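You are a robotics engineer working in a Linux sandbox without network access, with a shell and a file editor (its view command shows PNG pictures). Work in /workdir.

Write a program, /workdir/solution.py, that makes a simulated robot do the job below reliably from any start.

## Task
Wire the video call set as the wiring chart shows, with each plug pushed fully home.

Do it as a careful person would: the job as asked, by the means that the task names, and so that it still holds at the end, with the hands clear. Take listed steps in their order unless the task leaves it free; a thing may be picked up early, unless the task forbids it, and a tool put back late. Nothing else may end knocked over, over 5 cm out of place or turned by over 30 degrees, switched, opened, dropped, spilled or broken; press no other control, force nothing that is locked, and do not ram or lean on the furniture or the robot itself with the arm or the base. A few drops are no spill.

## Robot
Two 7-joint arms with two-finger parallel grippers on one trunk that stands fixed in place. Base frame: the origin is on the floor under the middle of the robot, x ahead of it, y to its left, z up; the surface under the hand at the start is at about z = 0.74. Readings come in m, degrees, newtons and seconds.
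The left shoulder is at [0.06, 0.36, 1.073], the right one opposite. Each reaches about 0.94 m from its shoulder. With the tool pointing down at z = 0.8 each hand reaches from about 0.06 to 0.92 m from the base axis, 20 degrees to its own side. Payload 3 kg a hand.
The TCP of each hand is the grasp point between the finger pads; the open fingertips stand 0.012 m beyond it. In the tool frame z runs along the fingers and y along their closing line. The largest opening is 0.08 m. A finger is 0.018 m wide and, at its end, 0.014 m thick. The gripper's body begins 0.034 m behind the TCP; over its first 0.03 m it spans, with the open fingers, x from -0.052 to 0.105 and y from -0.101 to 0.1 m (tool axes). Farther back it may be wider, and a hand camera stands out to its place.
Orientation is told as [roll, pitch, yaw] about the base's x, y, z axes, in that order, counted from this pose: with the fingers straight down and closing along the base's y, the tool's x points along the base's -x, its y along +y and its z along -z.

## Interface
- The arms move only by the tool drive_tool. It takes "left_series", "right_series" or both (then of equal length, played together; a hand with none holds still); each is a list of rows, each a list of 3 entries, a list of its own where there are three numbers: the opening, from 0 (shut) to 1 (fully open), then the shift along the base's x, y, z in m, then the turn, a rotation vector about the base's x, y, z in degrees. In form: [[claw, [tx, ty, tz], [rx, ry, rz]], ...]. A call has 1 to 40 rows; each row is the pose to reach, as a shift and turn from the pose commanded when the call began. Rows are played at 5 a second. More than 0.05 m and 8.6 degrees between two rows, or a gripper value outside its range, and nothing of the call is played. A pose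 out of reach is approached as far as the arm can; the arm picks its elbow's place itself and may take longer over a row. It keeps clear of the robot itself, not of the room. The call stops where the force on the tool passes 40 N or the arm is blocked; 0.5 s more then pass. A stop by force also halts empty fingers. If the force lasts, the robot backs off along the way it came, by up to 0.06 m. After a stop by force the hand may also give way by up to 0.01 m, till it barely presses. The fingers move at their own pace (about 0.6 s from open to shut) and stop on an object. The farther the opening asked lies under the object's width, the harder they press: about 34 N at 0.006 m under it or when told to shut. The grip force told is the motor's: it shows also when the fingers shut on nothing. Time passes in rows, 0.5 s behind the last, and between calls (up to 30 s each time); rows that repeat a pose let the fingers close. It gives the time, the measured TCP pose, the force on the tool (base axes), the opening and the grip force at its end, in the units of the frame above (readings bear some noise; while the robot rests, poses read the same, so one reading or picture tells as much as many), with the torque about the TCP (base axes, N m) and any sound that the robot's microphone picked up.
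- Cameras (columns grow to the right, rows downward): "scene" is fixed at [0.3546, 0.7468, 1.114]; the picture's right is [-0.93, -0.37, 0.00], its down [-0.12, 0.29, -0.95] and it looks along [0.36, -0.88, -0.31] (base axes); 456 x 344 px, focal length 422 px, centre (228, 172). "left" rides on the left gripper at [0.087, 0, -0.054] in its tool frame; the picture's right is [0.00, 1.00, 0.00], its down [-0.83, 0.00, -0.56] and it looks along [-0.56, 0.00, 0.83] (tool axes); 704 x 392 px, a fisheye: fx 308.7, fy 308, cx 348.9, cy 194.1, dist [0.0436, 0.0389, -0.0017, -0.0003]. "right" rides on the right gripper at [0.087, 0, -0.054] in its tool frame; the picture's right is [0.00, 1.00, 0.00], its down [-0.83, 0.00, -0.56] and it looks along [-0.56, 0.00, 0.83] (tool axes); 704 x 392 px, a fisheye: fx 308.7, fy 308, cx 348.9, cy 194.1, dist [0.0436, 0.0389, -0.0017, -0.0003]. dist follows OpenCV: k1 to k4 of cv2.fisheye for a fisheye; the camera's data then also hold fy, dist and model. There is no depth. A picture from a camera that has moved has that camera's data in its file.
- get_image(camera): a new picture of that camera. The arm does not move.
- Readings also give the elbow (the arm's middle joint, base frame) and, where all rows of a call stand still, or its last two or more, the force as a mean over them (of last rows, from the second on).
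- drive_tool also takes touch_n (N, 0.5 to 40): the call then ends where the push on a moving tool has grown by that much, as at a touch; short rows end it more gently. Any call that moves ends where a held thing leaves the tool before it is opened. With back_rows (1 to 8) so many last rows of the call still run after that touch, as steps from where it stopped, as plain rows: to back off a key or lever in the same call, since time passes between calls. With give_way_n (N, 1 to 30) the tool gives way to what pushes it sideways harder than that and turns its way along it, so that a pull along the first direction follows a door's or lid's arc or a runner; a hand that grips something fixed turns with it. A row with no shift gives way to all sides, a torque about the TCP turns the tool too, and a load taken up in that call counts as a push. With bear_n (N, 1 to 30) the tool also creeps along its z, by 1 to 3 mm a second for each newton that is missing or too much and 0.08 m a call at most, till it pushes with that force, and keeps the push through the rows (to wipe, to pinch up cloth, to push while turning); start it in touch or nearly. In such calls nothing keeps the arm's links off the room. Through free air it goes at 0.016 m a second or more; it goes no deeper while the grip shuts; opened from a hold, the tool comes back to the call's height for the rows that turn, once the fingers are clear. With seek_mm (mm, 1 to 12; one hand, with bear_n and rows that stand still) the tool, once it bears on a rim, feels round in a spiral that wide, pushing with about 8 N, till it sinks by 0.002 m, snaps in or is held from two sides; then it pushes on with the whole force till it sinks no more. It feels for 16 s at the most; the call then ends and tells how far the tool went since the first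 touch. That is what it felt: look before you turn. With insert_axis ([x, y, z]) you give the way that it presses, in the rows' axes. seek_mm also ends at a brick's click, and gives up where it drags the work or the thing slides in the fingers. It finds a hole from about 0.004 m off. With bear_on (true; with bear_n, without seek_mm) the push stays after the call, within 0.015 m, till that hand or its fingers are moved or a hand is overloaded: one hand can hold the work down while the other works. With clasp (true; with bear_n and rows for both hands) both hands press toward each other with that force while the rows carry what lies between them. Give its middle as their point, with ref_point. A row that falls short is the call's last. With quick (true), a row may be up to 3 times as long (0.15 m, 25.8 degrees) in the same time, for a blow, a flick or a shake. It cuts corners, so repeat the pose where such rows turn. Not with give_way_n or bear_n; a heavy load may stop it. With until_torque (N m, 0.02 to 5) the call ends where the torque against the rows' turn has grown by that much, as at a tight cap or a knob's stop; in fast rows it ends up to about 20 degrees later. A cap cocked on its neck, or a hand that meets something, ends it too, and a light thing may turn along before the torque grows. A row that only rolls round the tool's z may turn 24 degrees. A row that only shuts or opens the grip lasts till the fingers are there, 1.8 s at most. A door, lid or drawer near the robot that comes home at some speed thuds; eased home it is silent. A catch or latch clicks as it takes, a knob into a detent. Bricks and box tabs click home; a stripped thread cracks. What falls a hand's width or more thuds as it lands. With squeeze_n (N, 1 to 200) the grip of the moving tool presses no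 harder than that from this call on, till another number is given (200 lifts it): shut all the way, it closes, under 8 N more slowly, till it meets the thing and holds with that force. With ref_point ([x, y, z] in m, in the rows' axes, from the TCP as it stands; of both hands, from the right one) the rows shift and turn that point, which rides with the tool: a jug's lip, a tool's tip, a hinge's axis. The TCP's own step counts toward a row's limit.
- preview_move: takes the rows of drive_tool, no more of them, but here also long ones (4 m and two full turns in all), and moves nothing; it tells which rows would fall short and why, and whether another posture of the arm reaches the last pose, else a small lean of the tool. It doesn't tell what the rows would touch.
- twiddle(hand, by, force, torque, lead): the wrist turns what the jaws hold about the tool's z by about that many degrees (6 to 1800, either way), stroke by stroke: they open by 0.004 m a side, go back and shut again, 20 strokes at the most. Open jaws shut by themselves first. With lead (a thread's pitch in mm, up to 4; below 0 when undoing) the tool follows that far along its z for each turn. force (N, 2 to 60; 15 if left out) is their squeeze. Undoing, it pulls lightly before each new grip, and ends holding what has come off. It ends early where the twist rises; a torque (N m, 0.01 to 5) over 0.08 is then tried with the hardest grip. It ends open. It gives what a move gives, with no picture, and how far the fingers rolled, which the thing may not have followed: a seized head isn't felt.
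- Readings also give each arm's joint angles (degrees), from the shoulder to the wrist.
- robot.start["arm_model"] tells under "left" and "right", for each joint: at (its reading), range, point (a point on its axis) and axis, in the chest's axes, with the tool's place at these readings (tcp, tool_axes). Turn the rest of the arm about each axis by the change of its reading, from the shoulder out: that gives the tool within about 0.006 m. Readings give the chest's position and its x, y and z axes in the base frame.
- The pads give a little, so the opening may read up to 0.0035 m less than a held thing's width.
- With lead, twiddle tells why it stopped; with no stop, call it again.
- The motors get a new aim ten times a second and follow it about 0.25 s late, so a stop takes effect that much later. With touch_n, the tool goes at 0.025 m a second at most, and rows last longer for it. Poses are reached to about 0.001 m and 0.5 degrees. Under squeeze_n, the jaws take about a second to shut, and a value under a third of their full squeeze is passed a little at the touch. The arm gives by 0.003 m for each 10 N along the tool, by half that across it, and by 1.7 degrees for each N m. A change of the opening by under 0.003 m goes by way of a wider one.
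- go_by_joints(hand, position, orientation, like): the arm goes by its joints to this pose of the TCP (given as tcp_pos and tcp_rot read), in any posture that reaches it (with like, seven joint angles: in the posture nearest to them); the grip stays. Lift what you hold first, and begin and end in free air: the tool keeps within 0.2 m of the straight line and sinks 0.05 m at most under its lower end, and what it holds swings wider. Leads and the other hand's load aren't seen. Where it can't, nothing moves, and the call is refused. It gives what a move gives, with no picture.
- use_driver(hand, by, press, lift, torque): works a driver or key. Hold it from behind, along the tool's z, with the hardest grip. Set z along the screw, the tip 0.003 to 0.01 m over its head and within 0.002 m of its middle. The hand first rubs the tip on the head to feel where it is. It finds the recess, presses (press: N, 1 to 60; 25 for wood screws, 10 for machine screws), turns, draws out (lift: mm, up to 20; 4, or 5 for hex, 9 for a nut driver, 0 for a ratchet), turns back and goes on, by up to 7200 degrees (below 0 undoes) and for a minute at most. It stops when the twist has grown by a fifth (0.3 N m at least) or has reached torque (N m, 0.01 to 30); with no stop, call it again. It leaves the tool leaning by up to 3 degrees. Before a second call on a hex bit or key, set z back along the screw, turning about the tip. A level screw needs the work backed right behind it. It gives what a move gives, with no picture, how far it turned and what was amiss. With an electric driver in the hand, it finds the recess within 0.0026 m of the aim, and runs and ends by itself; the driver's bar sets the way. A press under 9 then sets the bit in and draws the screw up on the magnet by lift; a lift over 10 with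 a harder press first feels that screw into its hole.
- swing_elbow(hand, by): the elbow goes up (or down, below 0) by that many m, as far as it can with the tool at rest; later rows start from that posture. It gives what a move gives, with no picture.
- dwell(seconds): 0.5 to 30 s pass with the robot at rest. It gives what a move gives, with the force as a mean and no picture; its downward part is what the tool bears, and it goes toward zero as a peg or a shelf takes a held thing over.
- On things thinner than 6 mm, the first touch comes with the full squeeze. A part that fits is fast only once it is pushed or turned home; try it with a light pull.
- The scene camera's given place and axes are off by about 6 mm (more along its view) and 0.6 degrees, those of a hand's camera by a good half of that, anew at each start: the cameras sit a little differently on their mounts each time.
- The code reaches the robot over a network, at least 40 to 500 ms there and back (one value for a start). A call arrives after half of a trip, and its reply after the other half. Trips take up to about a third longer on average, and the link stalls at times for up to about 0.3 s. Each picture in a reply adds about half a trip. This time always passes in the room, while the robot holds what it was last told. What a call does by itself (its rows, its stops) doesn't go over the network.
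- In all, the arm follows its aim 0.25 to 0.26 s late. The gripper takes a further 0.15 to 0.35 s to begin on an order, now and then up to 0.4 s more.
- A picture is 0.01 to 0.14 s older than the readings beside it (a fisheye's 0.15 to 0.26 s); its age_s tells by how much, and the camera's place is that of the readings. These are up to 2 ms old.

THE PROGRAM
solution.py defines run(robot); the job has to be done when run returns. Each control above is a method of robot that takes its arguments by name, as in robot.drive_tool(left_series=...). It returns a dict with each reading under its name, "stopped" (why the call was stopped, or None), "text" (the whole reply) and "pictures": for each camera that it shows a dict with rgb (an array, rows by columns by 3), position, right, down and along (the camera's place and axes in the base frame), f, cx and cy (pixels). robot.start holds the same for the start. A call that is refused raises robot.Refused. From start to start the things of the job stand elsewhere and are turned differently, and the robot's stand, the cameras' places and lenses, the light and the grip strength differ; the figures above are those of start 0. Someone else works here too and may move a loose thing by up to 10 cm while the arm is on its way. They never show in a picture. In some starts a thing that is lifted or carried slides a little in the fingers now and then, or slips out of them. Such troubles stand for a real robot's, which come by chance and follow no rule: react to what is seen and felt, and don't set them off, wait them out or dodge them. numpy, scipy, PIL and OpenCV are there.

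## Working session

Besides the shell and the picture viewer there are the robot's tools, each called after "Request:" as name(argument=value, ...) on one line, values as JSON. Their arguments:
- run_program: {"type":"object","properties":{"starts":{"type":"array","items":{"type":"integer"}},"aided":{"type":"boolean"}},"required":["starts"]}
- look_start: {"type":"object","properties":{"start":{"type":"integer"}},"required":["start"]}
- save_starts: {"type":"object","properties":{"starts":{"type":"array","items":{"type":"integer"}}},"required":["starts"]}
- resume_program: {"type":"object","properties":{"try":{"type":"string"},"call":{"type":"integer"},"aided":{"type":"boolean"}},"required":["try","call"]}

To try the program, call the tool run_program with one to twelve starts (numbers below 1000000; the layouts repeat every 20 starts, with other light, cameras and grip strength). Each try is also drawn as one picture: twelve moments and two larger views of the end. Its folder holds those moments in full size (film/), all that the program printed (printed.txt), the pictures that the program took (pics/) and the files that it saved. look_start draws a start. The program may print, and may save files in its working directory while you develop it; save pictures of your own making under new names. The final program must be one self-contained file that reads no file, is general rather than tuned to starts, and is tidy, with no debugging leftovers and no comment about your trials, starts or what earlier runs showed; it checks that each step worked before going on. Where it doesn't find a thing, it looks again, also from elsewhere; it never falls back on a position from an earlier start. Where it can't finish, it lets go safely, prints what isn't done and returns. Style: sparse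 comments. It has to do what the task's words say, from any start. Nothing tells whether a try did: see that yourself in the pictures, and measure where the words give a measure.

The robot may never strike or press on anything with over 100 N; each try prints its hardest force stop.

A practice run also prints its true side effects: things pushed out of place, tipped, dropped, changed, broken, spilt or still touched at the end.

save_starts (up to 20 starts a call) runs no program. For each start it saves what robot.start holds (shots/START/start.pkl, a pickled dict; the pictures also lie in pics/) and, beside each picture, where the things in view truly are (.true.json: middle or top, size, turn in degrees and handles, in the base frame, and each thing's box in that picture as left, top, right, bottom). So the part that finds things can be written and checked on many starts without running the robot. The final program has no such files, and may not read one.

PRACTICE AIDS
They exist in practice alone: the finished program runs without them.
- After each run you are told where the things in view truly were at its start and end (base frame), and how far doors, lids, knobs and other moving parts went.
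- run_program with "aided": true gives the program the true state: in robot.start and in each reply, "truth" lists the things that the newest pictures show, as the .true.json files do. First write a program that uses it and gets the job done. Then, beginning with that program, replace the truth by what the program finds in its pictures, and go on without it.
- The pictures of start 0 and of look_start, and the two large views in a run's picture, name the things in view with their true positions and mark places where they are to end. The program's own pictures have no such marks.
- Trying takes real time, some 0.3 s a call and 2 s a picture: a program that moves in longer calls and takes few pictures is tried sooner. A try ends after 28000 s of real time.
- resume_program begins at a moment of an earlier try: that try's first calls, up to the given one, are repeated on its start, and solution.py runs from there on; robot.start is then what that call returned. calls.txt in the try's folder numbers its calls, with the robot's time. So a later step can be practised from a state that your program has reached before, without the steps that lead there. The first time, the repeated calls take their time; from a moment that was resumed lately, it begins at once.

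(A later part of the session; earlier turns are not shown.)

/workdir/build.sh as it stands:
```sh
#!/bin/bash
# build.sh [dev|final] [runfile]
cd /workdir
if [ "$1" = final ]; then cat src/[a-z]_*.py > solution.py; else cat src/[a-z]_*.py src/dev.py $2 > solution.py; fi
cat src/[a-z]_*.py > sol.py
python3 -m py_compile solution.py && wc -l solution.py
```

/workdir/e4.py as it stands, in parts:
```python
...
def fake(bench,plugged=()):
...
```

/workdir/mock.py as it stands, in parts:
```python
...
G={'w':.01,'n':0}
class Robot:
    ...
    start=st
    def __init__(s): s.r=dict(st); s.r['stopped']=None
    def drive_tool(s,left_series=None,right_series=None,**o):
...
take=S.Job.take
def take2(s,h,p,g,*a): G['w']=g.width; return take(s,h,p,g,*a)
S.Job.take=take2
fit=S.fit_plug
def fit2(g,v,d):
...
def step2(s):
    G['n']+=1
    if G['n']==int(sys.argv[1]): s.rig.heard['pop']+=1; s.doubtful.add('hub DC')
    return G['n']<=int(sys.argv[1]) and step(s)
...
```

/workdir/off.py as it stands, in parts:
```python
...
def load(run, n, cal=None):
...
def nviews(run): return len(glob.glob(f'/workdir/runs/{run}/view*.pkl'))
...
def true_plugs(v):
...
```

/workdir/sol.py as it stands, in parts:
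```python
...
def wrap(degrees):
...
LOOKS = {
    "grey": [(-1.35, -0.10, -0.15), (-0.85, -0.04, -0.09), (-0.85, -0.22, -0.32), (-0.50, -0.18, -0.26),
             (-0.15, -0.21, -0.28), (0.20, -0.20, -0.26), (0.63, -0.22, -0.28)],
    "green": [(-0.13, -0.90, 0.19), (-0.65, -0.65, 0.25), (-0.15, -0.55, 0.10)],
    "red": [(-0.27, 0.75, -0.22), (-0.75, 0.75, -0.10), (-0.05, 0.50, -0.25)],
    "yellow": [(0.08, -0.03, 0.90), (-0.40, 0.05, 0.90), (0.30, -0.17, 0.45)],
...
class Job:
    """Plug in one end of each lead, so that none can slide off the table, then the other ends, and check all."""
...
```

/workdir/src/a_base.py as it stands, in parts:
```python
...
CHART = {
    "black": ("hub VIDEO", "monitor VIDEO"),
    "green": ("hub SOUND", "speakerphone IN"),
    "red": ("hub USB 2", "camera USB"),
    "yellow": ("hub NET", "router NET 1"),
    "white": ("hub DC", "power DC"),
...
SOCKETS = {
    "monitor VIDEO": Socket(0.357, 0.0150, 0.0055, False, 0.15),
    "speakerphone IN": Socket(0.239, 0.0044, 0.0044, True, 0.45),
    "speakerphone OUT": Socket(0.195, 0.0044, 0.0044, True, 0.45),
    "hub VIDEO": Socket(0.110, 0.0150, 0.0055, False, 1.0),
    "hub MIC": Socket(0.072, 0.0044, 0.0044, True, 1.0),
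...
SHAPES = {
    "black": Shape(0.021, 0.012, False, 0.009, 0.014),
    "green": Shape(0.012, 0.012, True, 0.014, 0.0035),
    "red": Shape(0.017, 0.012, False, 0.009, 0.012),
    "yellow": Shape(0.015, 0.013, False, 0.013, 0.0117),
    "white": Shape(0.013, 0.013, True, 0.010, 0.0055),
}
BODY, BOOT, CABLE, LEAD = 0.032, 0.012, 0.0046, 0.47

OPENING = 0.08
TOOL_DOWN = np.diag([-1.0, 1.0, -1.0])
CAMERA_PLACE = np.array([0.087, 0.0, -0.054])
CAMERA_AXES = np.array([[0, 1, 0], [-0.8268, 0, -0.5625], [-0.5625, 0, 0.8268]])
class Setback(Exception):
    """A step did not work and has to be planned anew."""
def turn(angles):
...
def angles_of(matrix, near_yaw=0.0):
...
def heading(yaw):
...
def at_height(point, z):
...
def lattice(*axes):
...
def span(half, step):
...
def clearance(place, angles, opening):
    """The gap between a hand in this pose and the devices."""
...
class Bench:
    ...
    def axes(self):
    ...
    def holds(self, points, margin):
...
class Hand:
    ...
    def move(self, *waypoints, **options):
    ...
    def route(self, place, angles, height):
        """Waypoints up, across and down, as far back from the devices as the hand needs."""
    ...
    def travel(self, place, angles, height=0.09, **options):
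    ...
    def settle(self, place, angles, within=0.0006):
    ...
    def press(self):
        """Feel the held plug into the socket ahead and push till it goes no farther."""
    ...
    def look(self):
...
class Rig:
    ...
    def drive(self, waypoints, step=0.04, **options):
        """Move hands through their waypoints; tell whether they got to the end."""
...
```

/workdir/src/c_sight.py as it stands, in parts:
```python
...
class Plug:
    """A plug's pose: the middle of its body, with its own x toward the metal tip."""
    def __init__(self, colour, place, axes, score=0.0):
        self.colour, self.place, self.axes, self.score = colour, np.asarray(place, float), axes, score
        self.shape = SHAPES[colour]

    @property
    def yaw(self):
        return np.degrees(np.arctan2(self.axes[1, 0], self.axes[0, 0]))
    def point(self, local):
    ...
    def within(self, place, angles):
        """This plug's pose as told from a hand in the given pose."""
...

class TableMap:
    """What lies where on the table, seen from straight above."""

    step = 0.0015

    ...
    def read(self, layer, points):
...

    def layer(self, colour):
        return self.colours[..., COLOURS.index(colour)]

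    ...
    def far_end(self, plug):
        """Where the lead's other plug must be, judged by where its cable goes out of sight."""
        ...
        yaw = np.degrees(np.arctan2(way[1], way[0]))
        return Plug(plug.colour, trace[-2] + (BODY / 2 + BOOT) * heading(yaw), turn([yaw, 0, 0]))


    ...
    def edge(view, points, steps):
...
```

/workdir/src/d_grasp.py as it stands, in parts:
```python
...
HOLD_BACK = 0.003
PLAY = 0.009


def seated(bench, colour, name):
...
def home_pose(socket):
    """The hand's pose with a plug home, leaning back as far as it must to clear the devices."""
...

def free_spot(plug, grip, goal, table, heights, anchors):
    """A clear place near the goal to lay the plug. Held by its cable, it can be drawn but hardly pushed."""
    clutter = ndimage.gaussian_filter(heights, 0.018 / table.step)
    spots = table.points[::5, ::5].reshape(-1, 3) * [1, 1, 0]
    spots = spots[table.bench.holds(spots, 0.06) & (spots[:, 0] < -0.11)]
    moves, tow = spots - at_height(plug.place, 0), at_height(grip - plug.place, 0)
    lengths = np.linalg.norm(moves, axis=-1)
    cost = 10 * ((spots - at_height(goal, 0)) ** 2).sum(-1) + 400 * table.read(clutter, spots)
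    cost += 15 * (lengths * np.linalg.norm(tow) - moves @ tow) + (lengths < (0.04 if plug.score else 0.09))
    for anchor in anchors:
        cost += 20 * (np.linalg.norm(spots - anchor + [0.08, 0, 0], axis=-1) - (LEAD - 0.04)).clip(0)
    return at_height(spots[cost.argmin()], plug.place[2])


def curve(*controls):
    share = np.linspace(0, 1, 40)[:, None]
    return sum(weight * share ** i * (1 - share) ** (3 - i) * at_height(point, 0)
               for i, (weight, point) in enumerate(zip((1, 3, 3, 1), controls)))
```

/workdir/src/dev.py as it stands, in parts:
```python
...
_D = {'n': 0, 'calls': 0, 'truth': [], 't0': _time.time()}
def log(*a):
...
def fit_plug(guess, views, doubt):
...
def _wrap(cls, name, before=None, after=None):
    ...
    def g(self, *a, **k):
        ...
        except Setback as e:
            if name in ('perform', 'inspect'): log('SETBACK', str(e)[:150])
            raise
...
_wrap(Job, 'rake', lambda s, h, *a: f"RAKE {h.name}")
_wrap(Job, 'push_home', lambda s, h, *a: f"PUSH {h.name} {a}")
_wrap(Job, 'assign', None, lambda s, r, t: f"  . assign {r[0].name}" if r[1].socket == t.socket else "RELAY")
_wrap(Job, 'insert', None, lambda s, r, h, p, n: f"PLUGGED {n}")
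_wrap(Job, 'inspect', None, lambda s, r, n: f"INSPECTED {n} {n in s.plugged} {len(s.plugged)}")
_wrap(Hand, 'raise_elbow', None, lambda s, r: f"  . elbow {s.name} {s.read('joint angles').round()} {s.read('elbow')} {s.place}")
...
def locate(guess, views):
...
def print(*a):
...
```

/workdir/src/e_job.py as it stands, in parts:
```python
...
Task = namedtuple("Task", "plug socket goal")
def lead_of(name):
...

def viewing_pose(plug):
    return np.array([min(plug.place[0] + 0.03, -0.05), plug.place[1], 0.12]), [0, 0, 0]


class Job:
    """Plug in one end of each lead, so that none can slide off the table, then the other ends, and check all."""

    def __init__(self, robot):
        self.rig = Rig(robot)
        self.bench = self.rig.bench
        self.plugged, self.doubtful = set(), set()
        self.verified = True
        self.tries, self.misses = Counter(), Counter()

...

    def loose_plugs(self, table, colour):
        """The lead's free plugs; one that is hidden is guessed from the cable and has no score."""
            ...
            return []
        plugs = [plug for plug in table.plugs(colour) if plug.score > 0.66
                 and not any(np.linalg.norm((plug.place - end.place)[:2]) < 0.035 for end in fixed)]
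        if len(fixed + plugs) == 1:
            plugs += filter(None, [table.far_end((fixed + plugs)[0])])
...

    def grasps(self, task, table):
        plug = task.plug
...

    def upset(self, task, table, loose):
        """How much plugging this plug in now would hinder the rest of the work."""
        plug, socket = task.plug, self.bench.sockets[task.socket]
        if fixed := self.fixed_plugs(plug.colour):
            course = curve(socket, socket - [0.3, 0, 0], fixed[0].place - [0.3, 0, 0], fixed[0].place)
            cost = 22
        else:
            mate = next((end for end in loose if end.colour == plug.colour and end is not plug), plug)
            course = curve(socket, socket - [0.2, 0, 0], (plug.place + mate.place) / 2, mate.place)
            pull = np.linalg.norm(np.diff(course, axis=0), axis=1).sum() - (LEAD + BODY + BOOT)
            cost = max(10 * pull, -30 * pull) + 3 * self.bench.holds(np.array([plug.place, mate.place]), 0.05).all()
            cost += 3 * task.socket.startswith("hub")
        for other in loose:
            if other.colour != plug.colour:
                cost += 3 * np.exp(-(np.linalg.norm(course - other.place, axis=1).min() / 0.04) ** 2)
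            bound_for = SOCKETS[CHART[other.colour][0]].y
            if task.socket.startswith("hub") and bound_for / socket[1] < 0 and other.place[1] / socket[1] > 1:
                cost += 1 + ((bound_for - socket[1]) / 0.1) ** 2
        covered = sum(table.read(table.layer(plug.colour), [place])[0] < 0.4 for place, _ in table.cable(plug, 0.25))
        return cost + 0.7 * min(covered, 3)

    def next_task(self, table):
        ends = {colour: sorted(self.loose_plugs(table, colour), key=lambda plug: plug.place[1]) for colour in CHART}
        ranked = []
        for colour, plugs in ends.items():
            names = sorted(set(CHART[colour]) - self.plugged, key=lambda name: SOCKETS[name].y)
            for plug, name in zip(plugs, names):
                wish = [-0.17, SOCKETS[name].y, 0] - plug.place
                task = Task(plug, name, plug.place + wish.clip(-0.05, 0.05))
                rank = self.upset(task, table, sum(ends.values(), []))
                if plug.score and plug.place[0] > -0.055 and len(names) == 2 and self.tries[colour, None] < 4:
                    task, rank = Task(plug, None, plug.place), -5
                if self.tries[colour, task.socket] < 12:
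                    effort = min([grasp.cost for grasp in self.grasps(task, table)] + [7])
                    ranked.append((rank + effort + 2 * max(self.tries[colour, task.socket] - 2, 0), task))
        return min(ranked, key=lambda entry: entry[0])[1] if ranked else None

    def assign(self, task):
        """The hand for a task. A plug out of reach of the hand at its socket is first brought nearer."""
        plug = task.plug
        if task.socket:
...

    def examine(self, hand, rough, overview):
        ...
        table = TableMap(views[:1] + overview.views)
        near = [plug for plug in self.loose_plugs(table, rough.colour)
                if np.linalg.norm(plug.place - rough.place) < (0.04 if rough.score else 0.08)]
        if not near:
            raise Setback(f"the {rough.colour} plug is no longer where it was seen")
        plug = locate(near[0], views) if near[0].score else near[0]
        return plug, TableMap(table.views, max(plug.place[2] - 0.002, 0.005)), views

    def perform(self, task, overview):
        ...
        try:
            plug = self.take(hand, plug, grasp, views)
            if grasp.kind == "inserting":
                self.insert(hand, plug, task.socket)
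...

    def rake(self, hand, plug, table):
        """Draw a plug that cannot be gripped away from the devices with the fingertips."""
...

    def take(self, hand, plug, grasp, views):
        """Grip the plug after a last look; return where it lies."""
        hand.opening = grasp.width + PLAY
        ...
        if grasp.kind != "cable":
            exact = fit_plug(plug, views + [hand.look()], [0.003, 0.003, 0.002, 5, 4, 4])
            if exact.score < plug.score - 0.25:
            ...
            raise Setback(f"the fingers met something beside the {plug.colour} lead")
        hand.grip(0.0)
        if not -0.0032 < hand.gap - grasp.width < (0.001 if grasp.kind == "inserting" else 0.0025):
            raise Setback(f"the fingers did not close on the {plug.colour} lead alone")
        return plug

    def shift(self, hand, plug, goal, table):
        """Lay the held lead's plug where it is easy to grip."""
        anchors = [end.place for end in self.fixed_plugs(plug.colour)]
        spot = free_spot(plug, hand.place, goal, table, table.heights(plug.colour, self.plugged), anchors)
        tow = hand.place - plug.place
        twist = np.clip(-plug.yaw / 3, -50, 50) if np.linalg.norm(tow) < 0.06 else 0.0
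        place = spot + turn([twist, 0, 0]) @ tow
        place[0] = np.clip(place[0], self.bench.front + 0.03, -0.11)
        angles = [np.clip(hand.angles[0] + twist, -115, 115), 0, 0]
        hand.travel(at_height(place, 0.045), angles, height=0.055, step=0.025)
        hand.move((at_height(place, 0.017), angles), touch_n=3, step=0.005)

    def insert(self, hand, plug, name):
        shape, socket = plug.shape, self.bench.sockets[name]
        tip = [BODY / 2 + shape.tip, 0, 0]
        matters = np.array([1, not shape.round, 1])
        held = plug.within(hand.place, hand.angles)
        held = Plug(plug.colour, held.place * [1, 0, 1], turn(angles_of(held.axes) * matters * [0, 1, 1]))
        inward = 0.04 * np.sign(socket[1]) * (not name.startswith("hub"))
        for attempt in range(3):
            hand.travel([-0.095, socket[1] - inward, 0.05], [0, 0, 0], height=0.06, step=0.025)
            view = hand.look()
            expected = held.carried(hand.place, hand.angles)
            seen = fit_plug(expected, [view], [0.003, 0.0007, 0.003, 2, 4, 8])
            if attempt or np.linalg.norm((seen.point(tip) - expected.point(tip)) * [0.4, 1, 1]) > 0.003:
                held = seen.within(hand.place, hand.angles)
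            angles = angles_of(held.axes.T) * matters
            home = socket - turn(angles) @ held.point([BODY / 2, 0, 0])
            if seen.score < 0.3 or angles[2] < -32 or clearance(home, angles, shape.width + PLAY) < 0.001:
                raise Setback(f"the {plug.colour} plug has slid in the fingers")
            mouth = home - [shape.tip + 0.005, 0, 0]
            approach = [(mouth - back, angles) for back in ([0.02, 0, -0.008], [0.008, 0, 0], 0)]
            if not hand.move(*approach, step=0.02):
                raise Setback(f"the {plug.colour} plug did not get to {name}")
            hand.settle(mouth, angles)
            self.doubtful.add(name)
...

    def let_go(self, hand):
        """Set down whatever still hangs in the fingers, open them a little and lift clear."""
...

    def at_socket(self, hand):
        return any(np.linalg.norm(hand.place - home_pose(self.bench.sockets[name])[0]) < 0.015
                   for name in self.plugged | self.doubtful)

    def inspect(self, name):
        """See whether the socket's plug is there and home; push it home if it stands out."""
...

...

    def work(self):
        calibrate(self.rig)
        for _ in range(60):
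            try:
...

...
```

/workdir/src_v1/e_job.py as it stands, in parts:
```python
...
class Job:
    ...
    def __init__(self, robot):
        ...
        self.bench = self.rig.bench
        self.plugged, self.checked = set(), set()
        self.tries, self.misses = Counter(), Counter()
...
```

View /workdir/v/a.png

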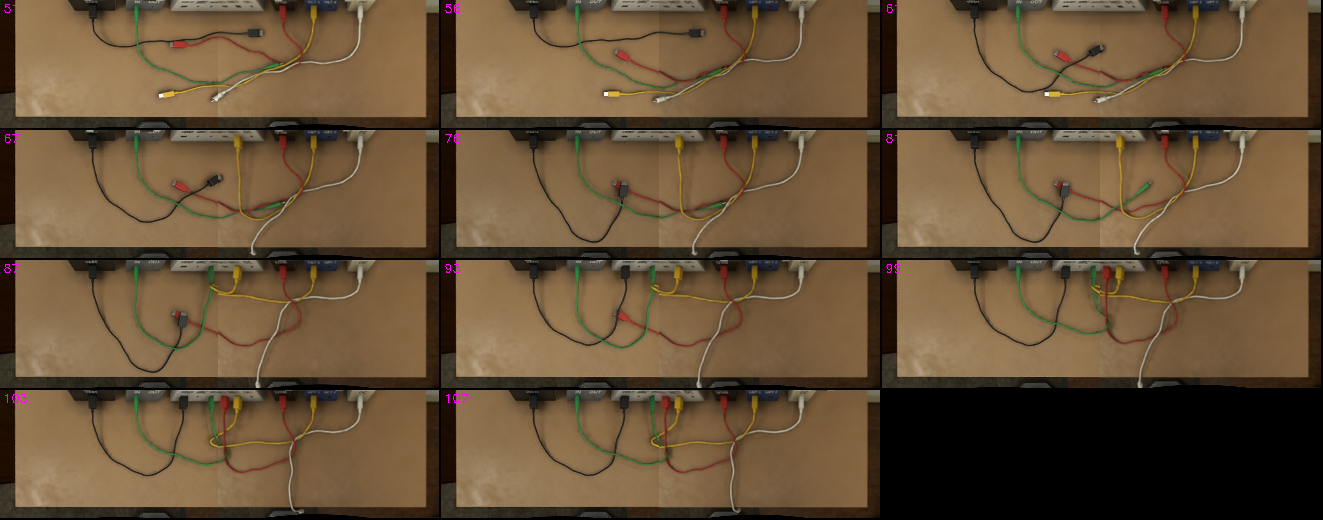

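```bash
cd /workdir && cp -r src src_v2 && python3 - <<'E'
import re
def sub(path, old, new):
    s=open(path).read(); assert s.count(old)==1,(path,old[:50],s.count(old)); open(path,'w').write(s.replace(old,new))
def between(path, a, b, new):
    s=open(path).read(); i=s.index(a); j=s.index(b,i) if b else len(s); open(path,'w').write(s[:i]+new+s[j:])
open('ed.py','w').write('''def sub(path, old, new):
    path='/workdir/src/'+path; s=open(path).read(); assert s.count(old)==1,(path,old[:50],s.count(old)); open(path,'w').write(s.replace(old,new))
def between(path, a, b, new):
    path='/workdir/src/'+path; s=open(path).read(); i=s.index(a); j=s.index(b,i) if b else len(s); open(path,'w').write(s[:i]+new+s[j:])
A,B,C,D,E,DEV='a_base.py b_calib.py c_sight.py d_grasp.py e_job.py dev.py'.split()
''')
from ed import *
sub(C,'''        self.shape = SHAPES[colour]

''','''        self.shape = SHAPES[colour]
        self.overhang = 0.0

''')
sub(C,'''

class TableMap:''','''

def rolled(plug, gap, views):
    """The flat plug turned about its length so as to fit the gap between the pads and the views."""
    rolls = np.arange(-75, 91, 15)
    widths = abs(heading(0)[0] * np.cos(np.radians(rolls))) * plug.shape.width + abs(np.sin(np.radians(rolls))) * plug.shape.height
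    fits = [fit_plug(Plug(plug.colour, plug.place, turn([plug.yaw, roll, 0])), views, [0.002, 0.002, 0.002, 3, 4, 3])
            for roll in rolls[(abs(widths - gap - 0.0007) < 0.002) & (rolls != 0)]]
    return max(fits, key=lambda fit: fit.score, default=None)


class TableMap:''')
sub(C,"abs(heading(0)[0] * np.cos(np.radians(rolls))) * plug.shape.width + abs(np.sin(np.radians(rolls))) * plug.shape.height","plug.shape.width * np.cos(np.radians(rolls)) + plug.shape.height * abs(np.sin(np.radians(rolls)))")
sub(C,'''    def layer(self, colour):''','''    def images_of(self, point):
        """Where a point above the table may appear on this map."""
        rise = point[2] - self.points[0, 0, 2]
        return [point + (point - view.eye) * rise / (view.eye[2] - point[2]) for view in self.views]

    def layer(self, colour):''')
sub(C,'''        return Plug(plug.colour, trace[-2] + (BODY / 2 + BOOT) * heading(yaw), turn([yaw, 0, 0]))
''','''        end = Plug(plug.colour, trace[-2] + (BODY / 2 + BOOT) * heading(yaw), turn([yaw, 0, 0]))
        if not self.bench.holds(end.place, 0.0):
            course = [plug.place, *trace[4:-4:4], end.place]
            end.overhang = np.clip(LEAD - np.linalg.norm(np.diff(course, axis=0), axis=1).sum(), 0.0, 0.2)
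        return end
''')
sub(A,"BODY, BOOT, CABLE, LEAD = 0.032, 0.012, 0.0046, 0.47","BODY, BOOT, CABLE = 0.032, 0.012, 0.0046\nLEAD = 0.526  # between the middles of a lead's plugs")
between(D,"def free_spot","def curve",'''def free_spot(plug, grip, goal, table, heights, anchors):
    """Where to bring the grip so that the plug, trailing behind it, lands in a clear place near the goal."""
    clutter = ndimage.gaussian_filter(heights, 0.018 / table.step)
    spots = table.points[::5, ::5, :2].reshape(-1, 2)
    spots = spots[table.bench.holds(spots, 0.06) & (spots[:, 0] < -0.11)]
    tow, moves, ways = (grip - plug.place)[:2], spots - grip[:2], plug.place[:2] - spots
    trail, distances = np.linalg.norm(tow) + plug.overhang, np.linalg.norm(ways, axis=1) + 1e-6
    landings = spots + ways * (trail / distances)[:, None]
    cost = 10 * ((landings - goal[:2]) ** 2).sum(1) + 400 * table.read(clutter, landings) + (distances < trail + 0.04)
    cost += 100 * abs(landings[:, 0] - landings[:, 0].clip(table.bench.front + 0.06, -0.11))
    cost += 15 * (np.linalg.norm(moves, axis=1) * np.linalg.norm(tow) - moves @ tow)
    for anchor in anchors:
        cost += 200 * (np.linalg.norm(spots - anchor[:2] + [0.05, 0], axis=1) + trail - (LEAD - 0.07)).clip(0)
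    return at_height(spots[cost.argmin()], 0.0)


def comb_stroke(socket, side, table, heights):
    """A fingertip's way from beside a seated plug out along its cable, then outward in an arc about it."""
    sole = lattice(span(0.014, 0.002), span(0.019, 0.002), [0.0])
    starts = [np.array([-0.06, socket[1] - side * aside, COMB_Z]) for aside in np.arange(0.035, 0.09, 0.01)]
    start = min(starts, key=lambda spot: table.read(heights, spot + sole).max())
    boot = at_height(socket - [BODY + BOOT, 0, 0], COMB_Z)
    arc = [boot - radius * heading(-side * angle) for radius, angle in np.linspace((0.165, -10), (0.19, 58), 6)]
    return [start, *arc]


''')
sub(D,"PLAY = 0.009\n","PLAY = 0.009\nCOMB_Z = 0.0137\n")
between(E,"class Job:","    def __init__",'''class Job:
    """Plug in the leads' outer ends, so that none can slide off the table. Comb the left leads apart from
    the right ones, so that their loops cannot hook. Plug in the hub ends, then look at and push every plug.
    """

''')
sub(E,"        self.verified = True\n        self.tries","        self.firm = set()\n        self.tries")
sub(E,'''        plugs = [plug for plug in table.plugs(colour) if plug.score > 0.66
                 and not any(np.linalg.norm((plug.place - end.place)[:2]) < 0.035 for end in fixed)]
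''','''        taken = [image for end in fixed for image in table.images_of(end.place)]
        plugs = [plug for plug in table.plugs(colour) if plug.score > 0.66 and plug.place[0] < 0
                 and not any(np.linalg.norm(plug.place - image) < 0.035 for image in taken)]
''')
between(E,"    def upset","    def assign",'''    def upset(self, task, table, loose):
        """How much plugging this plug in now would hinder the rest of the work."""
        plug, socket = task.plug, self.bench.sockets[task.socket]
        cable = [plug.place] + [place for place, _ in table.cable(plug, 0.25)]
        mate = next((end for end in loose if end.colour == plug.colour and end is not plug), None)
        if mate:
            course = curve(socket, socket - [0.2, 0, 0], (plug.place + mate.place) / 2, mate.place)
            pull = np.linalg.norm(np.diff(course, axis=0), axis=1).sum() + BOOT - LEAD
            cost = max(10 * pull, -30 * pull) + 3 * self.bench.holds(np.array([plug.place, mate.place]), 0.05).all()
        else:
            course = curve(socket, socket - [0.15, 0, 0], cable[len(cable) // 2], cable[-1])
            cost = 5 - 25 * abs(socket[1]) + 3 * self.bench.holds(plug.place, 0.05)
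        for other in loose:
            if other.colour != plug.colour:
                cost += 3 * np.exp(-(np.linalg.norm(course - other.place, axis=1).min() / 0.04) ** 2)
        covered = (table.read(table.layer(plug.colour), cable) < 0.4).sum()
        return cost + 0.7 * min(covered, 3) + 25 * task.socket.startswith("hub")

    def next_task(self, table, loose):
        ranked = []
        for colour in CHART:
            plugs = sorted((plug for plug in loose if plug.colour == colour), key=lambda plug: plug.place[1])
            names = sorted(set(CHART[colour]) - self.plugged, key=lambda name: SOCKETS[name].y)
            for plug, name in zip(plugs, names):
                wish = [-0.17, SOCKETS[name].y, 0] - plug.place
                task = Task(plug, name, plug.place + wish.clip(-0.05, 0.05))
                rank = self.upset(task, table, loose)
                if plug.score and plug.place[0] > -0.055 and len(names) == 2 and self.tries[colour, None] < 4:
                    task, rank = Task(plug, None, plug.place), -5
                if self.tries[colour, task.socket] < 14:
                    effort = min([grasp.cost for grasp in self.grasps(task, table)] + [7])
                    ranked.append((rank + effort + 2 * max(self.tries[colour, task.socket] - 2, 0), task))
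        return min(ranked, key=lambda entry: entry[0])[1] if ranked else None

    def combing_hands(self, loose):
        """The hands that are to draw free ends back out of the other side's half."""
        if self.tries["comb"] >= 3 or any(outer not in self.plugged for _, outer in CHART.values()):
            return []
        looped = {side_of(colour) for colour in CHART if CHART[colour][0] in self.plugged}
        astray = {side_of(plug.colour) for plug in loose if side_of(plug.colour) * plug.place[1] < -0.05} - looped
        sides = {1, -1} - looped if astray and not self.tries["comb"] else astray
        return [hand for hand in self.rig.hands if hand.side in sides]

    def comb(self, hands, table):
        """Hook each side's cables with shut fingertips and draw them outward."""
        self.tries["comb"] += 1
        heights, strokes = table.heights(None, self.plugged), {}
        for hand in hands:
            sockets = [self.bench.sockets[name] for name in self.plugged if hand.side * SOCKETS[name].y > 0]
            innermost = min(sockets, key=lambda socket: abs(socket[1]))
            strokes[hand] = [(spot, UPRIGHT) for spot in comb_stroke(innermost, hand.side, table, heights)]
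            hand.opening = 0.002
        self.rig.drive({hand: hand.route(at_height(stroke[0][0], 0.045), UPRIGHT, 0.09) for hand, stroke in strokes.items()})
        for hand, stroke in strokes.items():
            if not hand.move(stroke[0], touch_n=3, step=0.005) and hand.place[2] > COMB_Z + 0.002:
                raise Setback("the fingers met something beside the leads")
        self.rig.drive(strokes, touch_n=5, step=0.005)
        self.rig.drive({hand: [(hand.place + [0.008, -0.015 * hand.side, 0.004], UPRIGHT)] for hand in hands})

''')
sub(E,'''def viewing_pose''','''def side_of(colour):
    return int(np.sign(SOCKETS[CHART[colour][1]].y))


def viewing_pose''')
sub(A,"OPENING = 0.08\n","OPENING = 0.08\nUPRIGHT = (0.0, 0.0, 0.0)\n")
sub(E,'''        near = [plug for plug in self.loose_plugs(table, rough.colour)
                if np.linalg.norm(plug.place - rough.place) < (0.04 if rough.score else 0.08)]
        if not near:
            raise Setback(f"the {rough.colour} plug is no longer where it was seen")
        plug = locate(near[0], views) if near[0].score else near[0]
''','''        near = [plug for plug in self.seen_plugs(table, rough.colour)
                if np.linalg.norm(plug.place - rough.place) < (0.04 if rough.score else 0.08)]
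        if rough.score and not near:
            raise Setback(f"the {rough.colour} plug is no longer where it was seen")
        plug = locate(near[0], views) if near else rough
''')
between(E,"    def loose_plugs","    def grasps",'''    def seen_plugs(self, table, colour):
        taken = [image for end in self.fixed_plugs(colour) for image in table.images_of(end.place)]
        return [plug for plug in table.plugs(colour) if plug.score > 0.66 and plug.place[0] < 0
                and not any(np.linalg.norm(plug.place - image) < 0.035 for image in taken)]

    def loose_plugs(self, table, colour):
        """The lead's free plugs; one that is hidden is guessed from the cable and has no score."""
        fixed = self.fixed_plugs(colour)
        plugs = self.seen_plugs(table, colour) if len(fixed) < 2 else []
        if len(fixed + plugs) == 1:
            plugs += filter(None, [table.far_end((fixed + plugs)[0])])
        return plugs[:2 - len(fixed)]

''')
between(E,"        try:\n            plug = self.take","    def rake",'''        try:
            plug, square = self.take(hand, plug, grasp, views)
            grip = hand.place, hand.angles
            if square and grasp.kind == "inserting":
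                if self.insert(hand, plug, task.socket):
                    return
                self.misses[(*key, "inserting")] += 1
            else:
                self.misses[(*key, "inserting")] //= 2
            self.lay_down(hand, plug, grip, square, task.goal, table)
        except Setback:
            self.misses[plug.colour, task.socket, grasp.kind] += 1
            raise

''')
between(E,"        hand.grip(0.0)\n        if not -0.0032","    def let_go",'''        hand.grip(0.0)
        flat = grasp.kind != "cable" and not plug.shape.round
        if (-0.0019 if flat else -0.0032) < hand.gap - grasp.width < 0.0005:
            return plug, True
        tilted = rolled(plug, hand.gap, views) if flat else None
        if not tilted or tilted.score < plug.score - 0.03:
            raise Setback(f"the fingers did not close on the {plug.colour} lead alone")
        return tilted, False

    def lay_down(self, hand, plug, grip, square, goal, table):
        """Lay the held lead's plug where it is easy to grip, and flatter if it lay on an edge."""
        place, (yaw, roll, pitch) = grip
        anchors = [end.place for end in self.fixed_plugs(plug.colour)]
        spot = free_spot(plug, place, goal, table, table.heights(plug.colour, self.plugged), anchors)
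        twist = np.clip(-plug.yaw / 3, -50, 50) * (np.linalg.norm(place - plug.place) + plug.overhang < 0.06)
        roll = 0.0 if square else np.clip(roll - angles_of(plug.axes)[1] * (heading(yaw) @ heading(plug.yaw)), -20, 20)
        angles = [np.clip(yaw + twist, -115, 115), roll, pitch]
        hand.travel(at_height(spot, 0.045), angles, height=0.055 + min(plug.overhang, 0.04), step=0.02)
        hand.move((at_height(spot, 0.017), angles), touch_n=3, step=0.005)

    def insert(self, hand, plug, name):
        """Push the held plug into the socket; tell whether it snapped home."""
        shape, socket = plug.shape, self.bench.sockets[name]
        held = plug.within(hand.place, hand.angles)
        held = Plug(plug.colour, held.place * [1, 0, 1], turn(angles_of(held.axes) * [0, 0, 1]))
        angles = angles_of(held.axes.T)
        home = socket - turn(angles) @ held.point([BODY / 2, 0, 0])
        if angles[2] < -32 or clearance(home, angles, shape.width + PLAY) < 0.001:
            return False
        mouth = home - [shape.tip + 0.005, 0, 0]
        hand.travel([-0.095, socket[1], 0.05], angles, height=0.06, step=0.02)
        if not hand.move((mouth - [0.025, 0, -0.008], angles), (mouth - [0.012, 0, 0], angles), step=0.02):
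            raise Setback(f"the {plug.colour} plug did not get to {name}")
        if hand.move((mouth, angles), touch_n=5, step=0.005):
            hand.settle(mouth, angles)
        self.doubtful.add(name)
        snaps = self.rig.heard["snap"]
        hand.press()
        if self.rig.heard["snap"] > snaps and hand.place[0] > home[0] - 0.008:
            self.plugged.add(name)
        else:
            hand.move(([mouth[0] - 0.01, *hand.place[1:]], hand.angles), step=0.005)
        if hand.gap > shape.width / 2:
            self.doubtful.discard(name)
        return name in self.plugged

''')
sub(E,'''            exact = fit_plug(plug, views + [hand.look()], [0.003, 0.003, 0.002, 5, 4, 4])''','''            views = views + [hand.look()]
            exact = fit_plug(plug, views, [0.003, 0.003, 0.002, 5, 4, 4])''')
sub(E,'"""Grip the plug after a last look; return where it lies."""','"""Grip the plug after a last look; return where it lies and whether it is square between the pads."""')
between(E,"    def inspect","    def work",'''    def inspect(self, name, push):
        """See whether the socket's plug is there; push it home if asked to or if it stands out."""
        home = seated(self.bench, lead_of(name), name)
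        hand = self.hands_for(home.place)[0]
        self.doubtful.discard(name)
        self.send(hand, [-0.07, home.place[1] + 0.03 * hand.side, 0.11], [90 * hand.side, 0, 0])
        plug = fit_plug(home, [hand.look()], [0.006, 0.001, 0.0003, 3, 1, 1])
        out = home.place[0] - plug.place[0]
        if plug.score < 0.4 or not -0.015 < out < plug.shape.tip + 0.002:
            self.plugged.discard(name)
        elif push or out > 0.0025 or name not in self.plugged:
            self.push_home(hand, name, plug)
            self.let_go(hand)

    def push_home(self, hand, name, plug):
        self.plugged.discard(name)
        home, angles = home_pose(self.bench.sockets[name])
        out, aside, _ = (self.bench.sockets[name] - plug.place - [BODY / 2, 0, 0]) * [1, -1, 1]
        place = home - [max(out, 0.0) + 0.002, 0, 0]
        hand.opening = plug.shape.width + PLAY - 0.002
        hand.travel(place + [-0.006, aside, 0.03], angles)
        hand.move((place + [0, aside, 0], angles), touch_n=4, step=0.005)
        hand.settle(place, angles, 0.001)
        hand.grip(0.0)
        if abs(hand.gap - plug.shape.width) > 0.003:
            raise Setback(f"the plug at {name} could not be gripped")
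        snaps = self.rig.heard["snap"]
        hand.press()
        if self.rig.heard["snap"] > snaps or hand.place[0] > home[0] - 0.006:
            self.plugged.add(name)
            self.firm.add(name)

    def step(self):
        """Do the next thing; tell whether there was one."""
        if self.rig.heard.pop("pop", 0):
            self.doubtful |= self.plugged
            self.firm.clear()
        if self.doubtful:
            self.inspect(min(self.doubtful, key=lambda name: SOCKETS[name].y), push=False)
            return True
        for spread in (0.28, 0.18, 0.4) if len(self.plugged) < 2 * len(CHART) else ():
            table = self.survey(spread)
            loose = [plug for colour in CHART for plug in self.loose_plugs(table, colour)]
            if hands := self.combing_hands(loose):
                self.firm.clear()
                self.comb(hands, table)
                return True
            if task := self.next_task(table, loose):
                self.firm.clear()
                self.perform(task, table)
                return True
        if unchecked := self.plugged - self.firm:
            self.inspect(min(unchecked, key=lambda name: SOCKETS[name].y), push=True)
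        return bool(unchecked)

''')
sub(E,"range(60)","range(160)")
sub(DEV,'''_wrap(Job, 'push_home', lambda s, h, *a: f"PUSH {h.name} {a}")''','''_wrap(Job, 'push_home', None, lambda s, r, h, n, p: f"PUSH {n} {n in s.plugged} {((h.place - home_pose(s.bench.sockets[n])[0]) * 1e3).round(1)} {s.rig.reply.get('heard')}")
_wrap(Job, 'comb', lambda s, h, *a: f"COMB t={s.rig.reply['time_s']} view {_D['n']} {[x.name for x in h]}", lambda s, r, h, *a: f"NOTE combed to {[x.place[:2].round(2).tolist() for x in h]}")
_wrap(Job, 'lay_down', lambda s, h, p, g, sq, *a: '  . lay' if sq else f"NOTE roll {angles_of(p.axes)[1]:.0f}")''')
sub(DEV,'''f"PLUGGED {n}")''','''f"PLUGGED {n}" if r else "NOTE no-snap")''')
sub(DEV,"lambda s, r, n: f\"INSP","lambda s, r, n, **k: f\"INSP")
sub(DEV,"('perform', 'inspect')","('perform', 'inspect', 'comb')")
E
./build.sh dev && time python3 mock.py 9; grep -v '^  ' /tmp/mock/log.txt | cut -c1-150
```

```text
1298 solution.py
Not done: black lead at hub VIDEO, green lead at hub SOUND, red lead at hub USB 2, red lead at camera USB, yellow lead at hub NET, white lead at hub DC
TASK t=1.0 real=7 view 2 None red [-0.008  -0.4815  0.006 ] yaw -90 pitch 0.0 sc 0.99
GRASP right body cost 2.12 [-0.0051 -0.4778  0.0128] [-87.   0.   0.]
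END 0
TASK t=13.0 real=15 view 7 None red [-0.008  -0.4815  0.006 ] yaw -90 pitch 0.0 sc 0.97
GRASP right body cost 2.12 [-0.0051 -0.4778  0.0128] [-87.   0.   0.]
END 0
TASK t=25.0 real=25 view 12 None red [-0.008  -0.4815  0.006 ] yaw -90 pitch 0.0 sc 0.97
GRASP right body cost 2.12 [-0.0051 -0.4778  0.0128] [-87.   0.   0.]
END 0
TASK t=37.0 real=33 view 17 None red [-0.008  -0.4815  0.006 ] yaw -90 pitch 0.0 sc 0.97
GRASP right body cost 2.12 [-0.0051 -0.4778  0.0128] [-87.   0.   0.]
END 0
TASK t=49.0 real=41 view 22 speakerphone IN green [-0.1595  0.3525  0.006 ] yaw 90 pitch 0.0 sc 0.95
GRASP left inserting cost 0.40 [-0.1594  0.3484  0.0144] [ 89.   0. -12.]
PLUGGED speakerphone IN
END 1
TASK t=63.0 real=47 view 27 router NET 1 yellow [-0.1775 -0.369   0.0065] yaw -98 pitch 0.0 sc 0.99
GRASP right inserting cost 0.40 [-0.1774 -0.3651  0.0144] [-97.   0. -12.]
PLUGGED router NET 1
END 2
TASK t=77.0 real=54 view 32 monitor VIDEO black [-0.0935  0.42    0.006 ] yaw 90 pitch 0.0 sc 0.95
GRASP left inserting cost 1.20 [-0.0955  0.4175  0.0184] [ 90.  -4. -12.]
PLUGGED monitor VIDEO
END 3
TASK t=91.0 real=60 view 37 power DC white [-0.197  -0.276   0.0065] yaw -90 pitch 0.0 sc 0.92
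GRASP right inserting cost 0.64 [-0.1969 -0.2729  0.0144] [-87.   0. -12.]
PLUGGED power DC
END 4
INSPECTED power DC True 4
real	1m5.736s
user	1m5.390s
sys	0m0.896s
```

```bash
cd /workdir && python3 - <<'E'
from ed import *
between(E,"    def inspect","    def step",'''    def inspect(self, name, push):
        """See whether the socket's plug is there; push it home if asked to or if it stands out."""
        home = seated(self.bench, lead_of(name), name)
        hand = self.hands_for(home.place)[0]
        self.send(hand, [-0.07, home.place[1] + 0.03 * hand.side, 0.11], [90 * hand.side, 0, 0])
        plug = fit_plug(home, [hand.look()], [0.006, 0.001, 0.0003, 3, 1, 1])
        offset = plug.place - home.place
        there = plug.score > 0.4 and -plug.shape.tip - 0.002 < offset[0] < 0.015
        if not there or offset[0] < -0.003:
            self.plugged.discard(name)
        if there and (push or name not in self.plugged):
            self.push_home(hand, name, offset)
            self.let_go(hand)

    def push_home(self, hand, name, offset):
        width = SHAPES[lead_of(name)].width
        home, angles = home_pose(self.bench.sockets[name])
        place, aside = home + [min(offset[0], 0.0) - 0.002, 0, 0], offset * [0, 1, 0]
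        hand.opening = width + PLAY - 0.002
        hand.travel(place + aside + [-0.006, 0, 0.03], angles)
        hand.move((place + aside, angles), touch_n=4, step=0.005)
        if hand.place[2] > place[2] + 0.003:
            raise Setback(f"the fingers met something beside the plug at {name}")
        hand.settle(at_height(place, hand.place[2]), angles, 0.001)
        hand.grip(0.0)
        if hand.gap < width - 0.003:
            self.plugged.discard(name)
            raise Setback(f"no plug was felt at {name}")
        snaps = self.rig.heard["snap"]
        hand.press()
        if self.rig.heard["snap"] > snaps or hand.place[0] > home[0] - 0.006:
            self.plugged.add(name)

''')
sub(E,'''            self.inspect(min(self.doubtful, key=lambda name: SOCKETS[name].y), push=False)
''','''            name = min(self.doubtful, key=lambda name: SOCKETS[name].y)
            self.doubtful.remove(name)
            self.inspect(name, push=False)
''')
sub(E,'''        if unchecked := self.plugged - self.firm:
            self.inspect(min(unchecked, key=lambda name: SOCKETS[name].y), push=True)
''','''        unchecked = sorted(self.plugged - self.checked, key=lambda name: SOCKETS[name].y)
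        for name in unchecked:
            self.checked.add(name)
            self.inspect(name, push=True)
''')
sub(E,'''< 0.015
                   for name in self.plugged | self.doubtful)''','''< 0.015
                   for pair in CHART.values() for name in pair)''')
sub(E,"angles_of(held.axes) * [0, 0, 1]))","(angles_of(held.axes) - angles_of(plug.axes) / 2) * [0, 0, 1]))")
s=open('src/e_job.py').read().replace('self.firm','self.checked'); open('src/e_job.py','w').write(s)
E
./build.sh dev
cat > e11.py <<'E'
# surveys vs truth, examine near-test
from e4 import *
import re
from multiprocessing import Pool
def one(run):
    L=open(f'runs/{run}/log.txt').read(); out=[]; N=0
    for m in re.finditer(r'TASK t=\S+ real=\S+ view (\d+) .*?(\w+) \[(.*?)\] yaw \S+ pitch \S+ sc (\S+)',L):
        n=int(m[1]); a,b=load(run,n-1),load(run,n); b.bench=a.bench
        tp={(c,tuple(p.round(2))):p for v in(a,b) for c,p,y,t in true_plugs(v)}
        pl={name for c in CHART for name in CHART[c] for (k,_),p in tp.items() if k==c and np.linalg.norm(p-a.bench.sockets[name]+[.017,0,0])<.01}
        j=fake(a.bench,pl); T=TableMap([a,b]); N+=1
        for c in CHART:
            P=j.loose_plugs(T,c)
            for p in P:
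                d=min([np.linalg.norm((p.place-q)[:2]) for (k,_),q in tp.items() if k==c]+[9])
                if d>.02 or not p.score: out.append(f"{n}{c[0]}({p.place[0]:.2f},{p.place[1]:.2f} s{p.score:.1f} d{d:.2f} o{p.overhang:.2f})")
            if len(P)+len(j.fixed_plugs(c))<2: out.append(f"{n}{c[0]}:none")
        if float(m[4]) and n+2<=nviews(run):
            v=load(run,n+2); v.bench=a.bench; T2=TableMap([v,a,b]); r=np.array(m[3].split(),float)
            if min([np.linalg.norm((r-q)[:2])+(q[2]>.02) for (k,_),q in tp.items() if k==m[2]]+[9])<.02 and not [p for p in j.seen_plugs(T2,m[2]) if np.linalg.norm(p.place-r)<.04]: out.append(f"{n}{m[2][0]}:LOST")
    return f"{run} {N} "+' '.join(out[:9])+f" [{len(out)}]"
if __name__=='__main__':
    runs=sorted(os.path.basename(r) for r in glob.glob(f'runs/{sys.argv[1]}_*'))
    with Pool(os.cpu_count()) as p:
        for r in p.map(one,runs): print(r)
E
nproc; time timeout 570 python3 e11.py 011
```

```text
1303 solution.py
2
011_start0 18 43w(-0.15,-0.33 s0.0 d0.05 o0.00) 47w(-0.15,-0.32 s0.0 d0.05 o0.00) 51w(-0.15,-0.32 s0.0 d0.04 o0.00) 55w(-0.15,-0.32 s0.0 d0.05 o0.00) 62w(-0.15,-0.32 s0.0 d0.05 o0.00) [5]
011_start1 23 79w(-0.05,-0.06 s0.0 d0.04 o0.00) 84w(-0.05,-0.06 s0.0 d0.04 o0.00) 120w(-0.13,0.02 s0.7 d0.02 o0.00) [3]
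011_start10 37 124g(-0.21,-0.03 s0.0 d0.14 o0.00) 130g(-0.19,-0.08 s0.0 d0.09 o0.00) 135g(-0.19,-0.11 s0.0 d0.06 o0.00) 140g(-0.19,-0.09 s0.0 d0.08 o0.00) [4]
011_start11 28 98g(-0.14,0.03 s0.0 d0.13 o0.00) [1]
011_start2 26 68w(-0.33,-0.09 s0.0 d0.02 o0.03) 77r(-0.11,0.15 s0.0 d0.04 o0.00) 77w(-0.33,-0.09 s0.0 d0.02 o0.03) 82r(-0.17,-0.25 s0.0 d0.16 o0.00) 82w(-0.33,-0.09 s0.0 d0.02 o0.03) 88r(-0.11,0.14 s0.0 d0.04 o0.00) 88w(-0.33,-0.11 s0.0 d0.02 o0.01) 94w(-0.33,-0.11 s0.0 d0.02 o0.01) 100w(-0.33,-0.11 s0.0 d0.02 o0.01) [20]
011_start3 27  [0]
011_start4 17  [0]
011_start5 40 53g(-0.09,-0.08 s0.0 d0.04 o0.00) 59g(-0.09,-0.07 s0.0 d0.04 o0.00) 63g(-0.09,-0.08 s0.0 d0.04 o0.00) 68g(-0.09,-0.08 s0.0 d0.04 o0.00) 112b(-0.13,0.02 s0.0 d0.11 o0.00) 116b(-0.13,0.02 s0.0 d0.11 o0.00) 120b(-0.09,0.02 s0.0 d0.09 o0.00) 124b(-0.13,0.02 s0.0 d0.11 o0.00) 128b(-0.13,0.02 s0.0 d0.12 o0.00) [13]
011_start6 29 36y(-0.13,-0.40 s0.0 d0.04 o0.00) 41y(-0.13,-0.40 s0.0 d0.04 o0.00) 47y(-0.12,-0.40 s0.0 d0.04 o0.00) 53y(-0.13,-0.40 s0.0 d0.04 o0.00) 59y(-0.12,-0.40 s0.0 d0.04 o0.00) 64y(-0.18,-0.41 s0.0 d0.04 o0.00) 121b(-0.22,-0.11 s0.0 d0.05 o0.00) [7]
011_start7 16  [0]
011_start8 22 68r(-0.12,0.24 s0.0 d0.04 o0.00) 74r(-0.12,0.24 s0.0 d0.04 o0.00) 78r(-0.12,0.24 s0.0 d0.04 o0.00) [3]
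011_start9 17  [0]
real	5m11.100s
user	9m27.387s
sys	0m1.436s
```

```bash
cd /workdir && cat > e12.py <<'E'
from e4 import *
for run,n,g in [(5,144,2.5),(5,149,2.1),(5,189,2.5),(5,203,1.9),(10,138,1.5),(10,155,.8),(10,163,1.),(10,202,.5)]:
    run=f'011_start{run}'; c,_,_,pl,ax,_,vs=pickle.load(open(f'runs/{run}/fit{n:03d}.pkl','rb'))
    V=[load(run,k) for k in vs]; p=fit_plug(Plug(c,pl,ax),V,[.001,.001,.001,1,1,1]); r=rolled(p,p.shape.width+g/1e3,V)
    t=min((t for t in true_plugs(V[-1]) if t[0]==c),key=lambda t:np.linalg.norm(t[1]-pl))[3]
    print(run,n,c,g,'%.2f'%p.score,'-> %.2f'%r.score,angles_of(r.axes).round(),t['foot_top_z'],t['centre'][2])
run='011_start2'
for n in (100,104):
    a,b=load(run,n-1),load(run,n); b.bench=a.bench; j=fake(a.bench,{x for p in CHART.values() for x in p}-{'hub DC'}); T=TableMap([a,b])
    t=j.next_task(T,j.loose_plugs(T,'white')); G=j.grasps(t,T)[0]
    print(t.plug.place,t.plug.overhang,G.place,free_spot(t.plug,G.place,t.goal,T,T.heights('white',j.plugged),[e.place for e in j.fixed_plugs('white')]),[x[1] for k in (n,n+1,n+2) for x in true_plugs(load(run,k)) if x[0]=='white' and x[1][0]<-.1])
E
python3 e12.py
python3 - <<'E'
s=open('/workdir/mock.py').read()
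s=s.replace("    if G['n']==int(sys.argv[1]):","    if G['n']==3: s.plugged={o for _,o in S.CHART.values()}\n    if G['n']==7: s.plugged={o for p in S.CHART.values() for o in p}\n    if G['n']==int(sys.argv[1]):")
s=s.replace("fit=S.fit_plug","push=S.Job.push_home\ndef push2(s,h,n,*a): G['w']=S.SHAPES[S.lead_of(n)].width; return push(s,h,n,*a)\nS.Job.push_home=push2\nfit=S.fit_plug")
s=s.replace("G['w']=g.width;","G['w']=g.width+.002*(G['n']==2);")
open('/workdir/mock.py','w').write(s)
E
python3 mock.py 8; grep -v '^  ' /tmp/mock/log.txt | cut -c1-120 | grep -v INSPECTED
```

```text
011_start5 144 red 2.5 0.80 -> 0.98 [143.  42.   2.] [0.74, 0.759] 0.75
011_start5 149 red 2.1 0.81 -> 0.97 [138.  42.   1.] [0.74, 0.76] 0.75
011_start5 189 red 2.5 0.82 -> 1.00 [134.  42.  -0.] [0.74, 0.759] 0.75
011_start5 203 red 1.9 0.86 -> 0.98 [112.  44.  -2.] [0.74, 0.758] 0.749
011_start10 138 black 1.5 0.93 -> 0.99 [ 7. 32. -3.] [0.74, 0.758] 0.749
011_start10 155 black 0.8 0.92 -> 1.06 [14. 41. -6.] [0.74, 0.756] 0.748
011_start10 163 black 1.0 0.93 -> 1.10 [10. 38. -5.] [0.74, 0.758] 0.749
011_start10 202 black 0.5 0.92 -> 1.15 [28. 38. -4.] [0.74, 0.758] 0.749
[-0.3306 -0.1117  0.005 ] 0.008709833012798707 [-0.2881 -0.1181  0.0128] [-0.1975 -0.1205  0.    ] [array([-0.3432, -0.0997, -0.0274]), array([-0.3432, -0.0997, -0.0274]), array([-0.3432, -0.0997, -0.0274])]
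[-0.3302 -0.2169  0.005 ] 0.05192892077351813 [-0.2879 -0.2089  0.0128] [-0.16  -0.158  0.   ] [array([-0.3463, -0.2247, -0.0744]), array([-0.3453, -0.2167, -0.0754]), array([-0.3453, -0.2167, -0.0754])]
All five leads are wired as the chart shows.
TASK t=1.0 real=5 view 2 None red [-0.008  -0.4815  0.006 ] yaw -90 pitch 0.0 sc 0.99
GRASP right body cost 2.12 [-0.0051 -0.4778  0.0128] [-87.   0.   0.]
END 0
TASK t=13.0 real=16 view 7 None red [-0.008  -0.4815  0.006 ] yaw -90 pitch 0.0 sc 0.97
GRASP right body cost 2.12 [-0.0051 -0.4778  0.0128] [-87.   0.   0.]
NOTE roll -34
END 0
COMB t=25.0 view 12 ['left', 'right']
NOTE combed to [[-0.14, 0.39], [-0.14, -0.34]]
COMB t=36.0 view 14 ['left', 'right']
NOTE combed to [[-0.14, 0.39], [-0.14, -0.34]]
COMB t=47.0 view 16 ['left', 'right']
NOTE combed to [[-0.14, 0.39], [-0.14, -0.34]]
TASK t=58.0 real=38 view 18 hub DC white [-0.2195  0.249   0.0065] yaw 90 pitch 0.0 sc 0.92
GRASP right inserting cost 0.40 [-0.219   0.2466  0.0144] [ 92.   0. -12.]
PLUGGED hub DC
END 6
PUSH power DC True [16. -0.  0.] snap
PUSH router NET 1 True [16. -0.  0.] snap
PUSH camera USB True [16. -0.  0.] snap
PUSH hub DC True [16. -0.  0.] snap
PUSH hub NET True [16. -0.  0.] snap
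PUSH hub USB 2 True [16. -0.  0.] snap
PUSH hub SOUND True [16. -0.  0.] snap
PUSH hub VIDEO True [16. -0.  0.] snap
PUSH speakerphone IN True [16. -0.  0.] snap
PUSH monitor VIDEO True [16. -0.  0.] snap
```

```bash
cd /workdir && cat > e13.py <<'E'
from off import *
import sol,re
cases=[]
for i in range(12):
    run=f'011_start{i}'
    for m in re.finditer(r'  fit \[(\d+), (\d+), (\d+)\] black',open(f'runs/{run}/log.txt').read()):
        if not (i==10 and int(m[1])>130): cases.append((run,[int(x) for x in m.groups()]))
cases=cases[::2]
for mode in (0,1):
    if mode: sol.LOOKS['grey'].pop(1)
    E=[]
    for run,vs in cases:
        c,gp,ga,*_=pickle.load(open(f'runs/{run}/fit{vs[0]:03d}.pkl','rb')); V=[load(run,k) for k in vs]
        p=fit_plug(locate(Plug(c,gp,ga),V[:2]),V,[0.003, 0.003, 0.002, 5, 4, 4]); mid=p.point([(p.shape.tip-BOOT)/2,0,0])
        t=min((t for t in true_plugs(V[-1]) if t[0]==c),key=lambda t:np.linalg.norm(t[1]-mid))
        E.append([*((mid-t[1])@turn([p.yaw,0,0])*1e3),wrap(2*(p.yaw-t[2]))/2,angles_of(p.axes)[2]-(90-t[3]['tilt']),p.score])
    E=np.array(E); print(len(E),E.mean(0).round(2),E.std(0).round(2),E[:,5].min())
E
python3 e13.py
```

```text
30 [ 0.07 -0.15 -0.45  0.21 -2.18  0.88] [0.65 0.45 1.16 0.9  1.54 0.11] 0.5293845857414131
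30 [ 0.36 -0.1  -0.45  0.16 -1.6   0.84] [0.64 0.5  1.12 0.95 1.69 0.11] 0.5055116677211262
```

```bash
cd /workdir && python3 - <<'E'
from ed import *
sub(C,"axis=1).sum(), 0.0, 0.2)","axis=1).sum() + 0.02, 0.0, 0.2)")
E
./build.sh dev; cp solution.py sol_v3.py
```

```text
1303 solution.py
```

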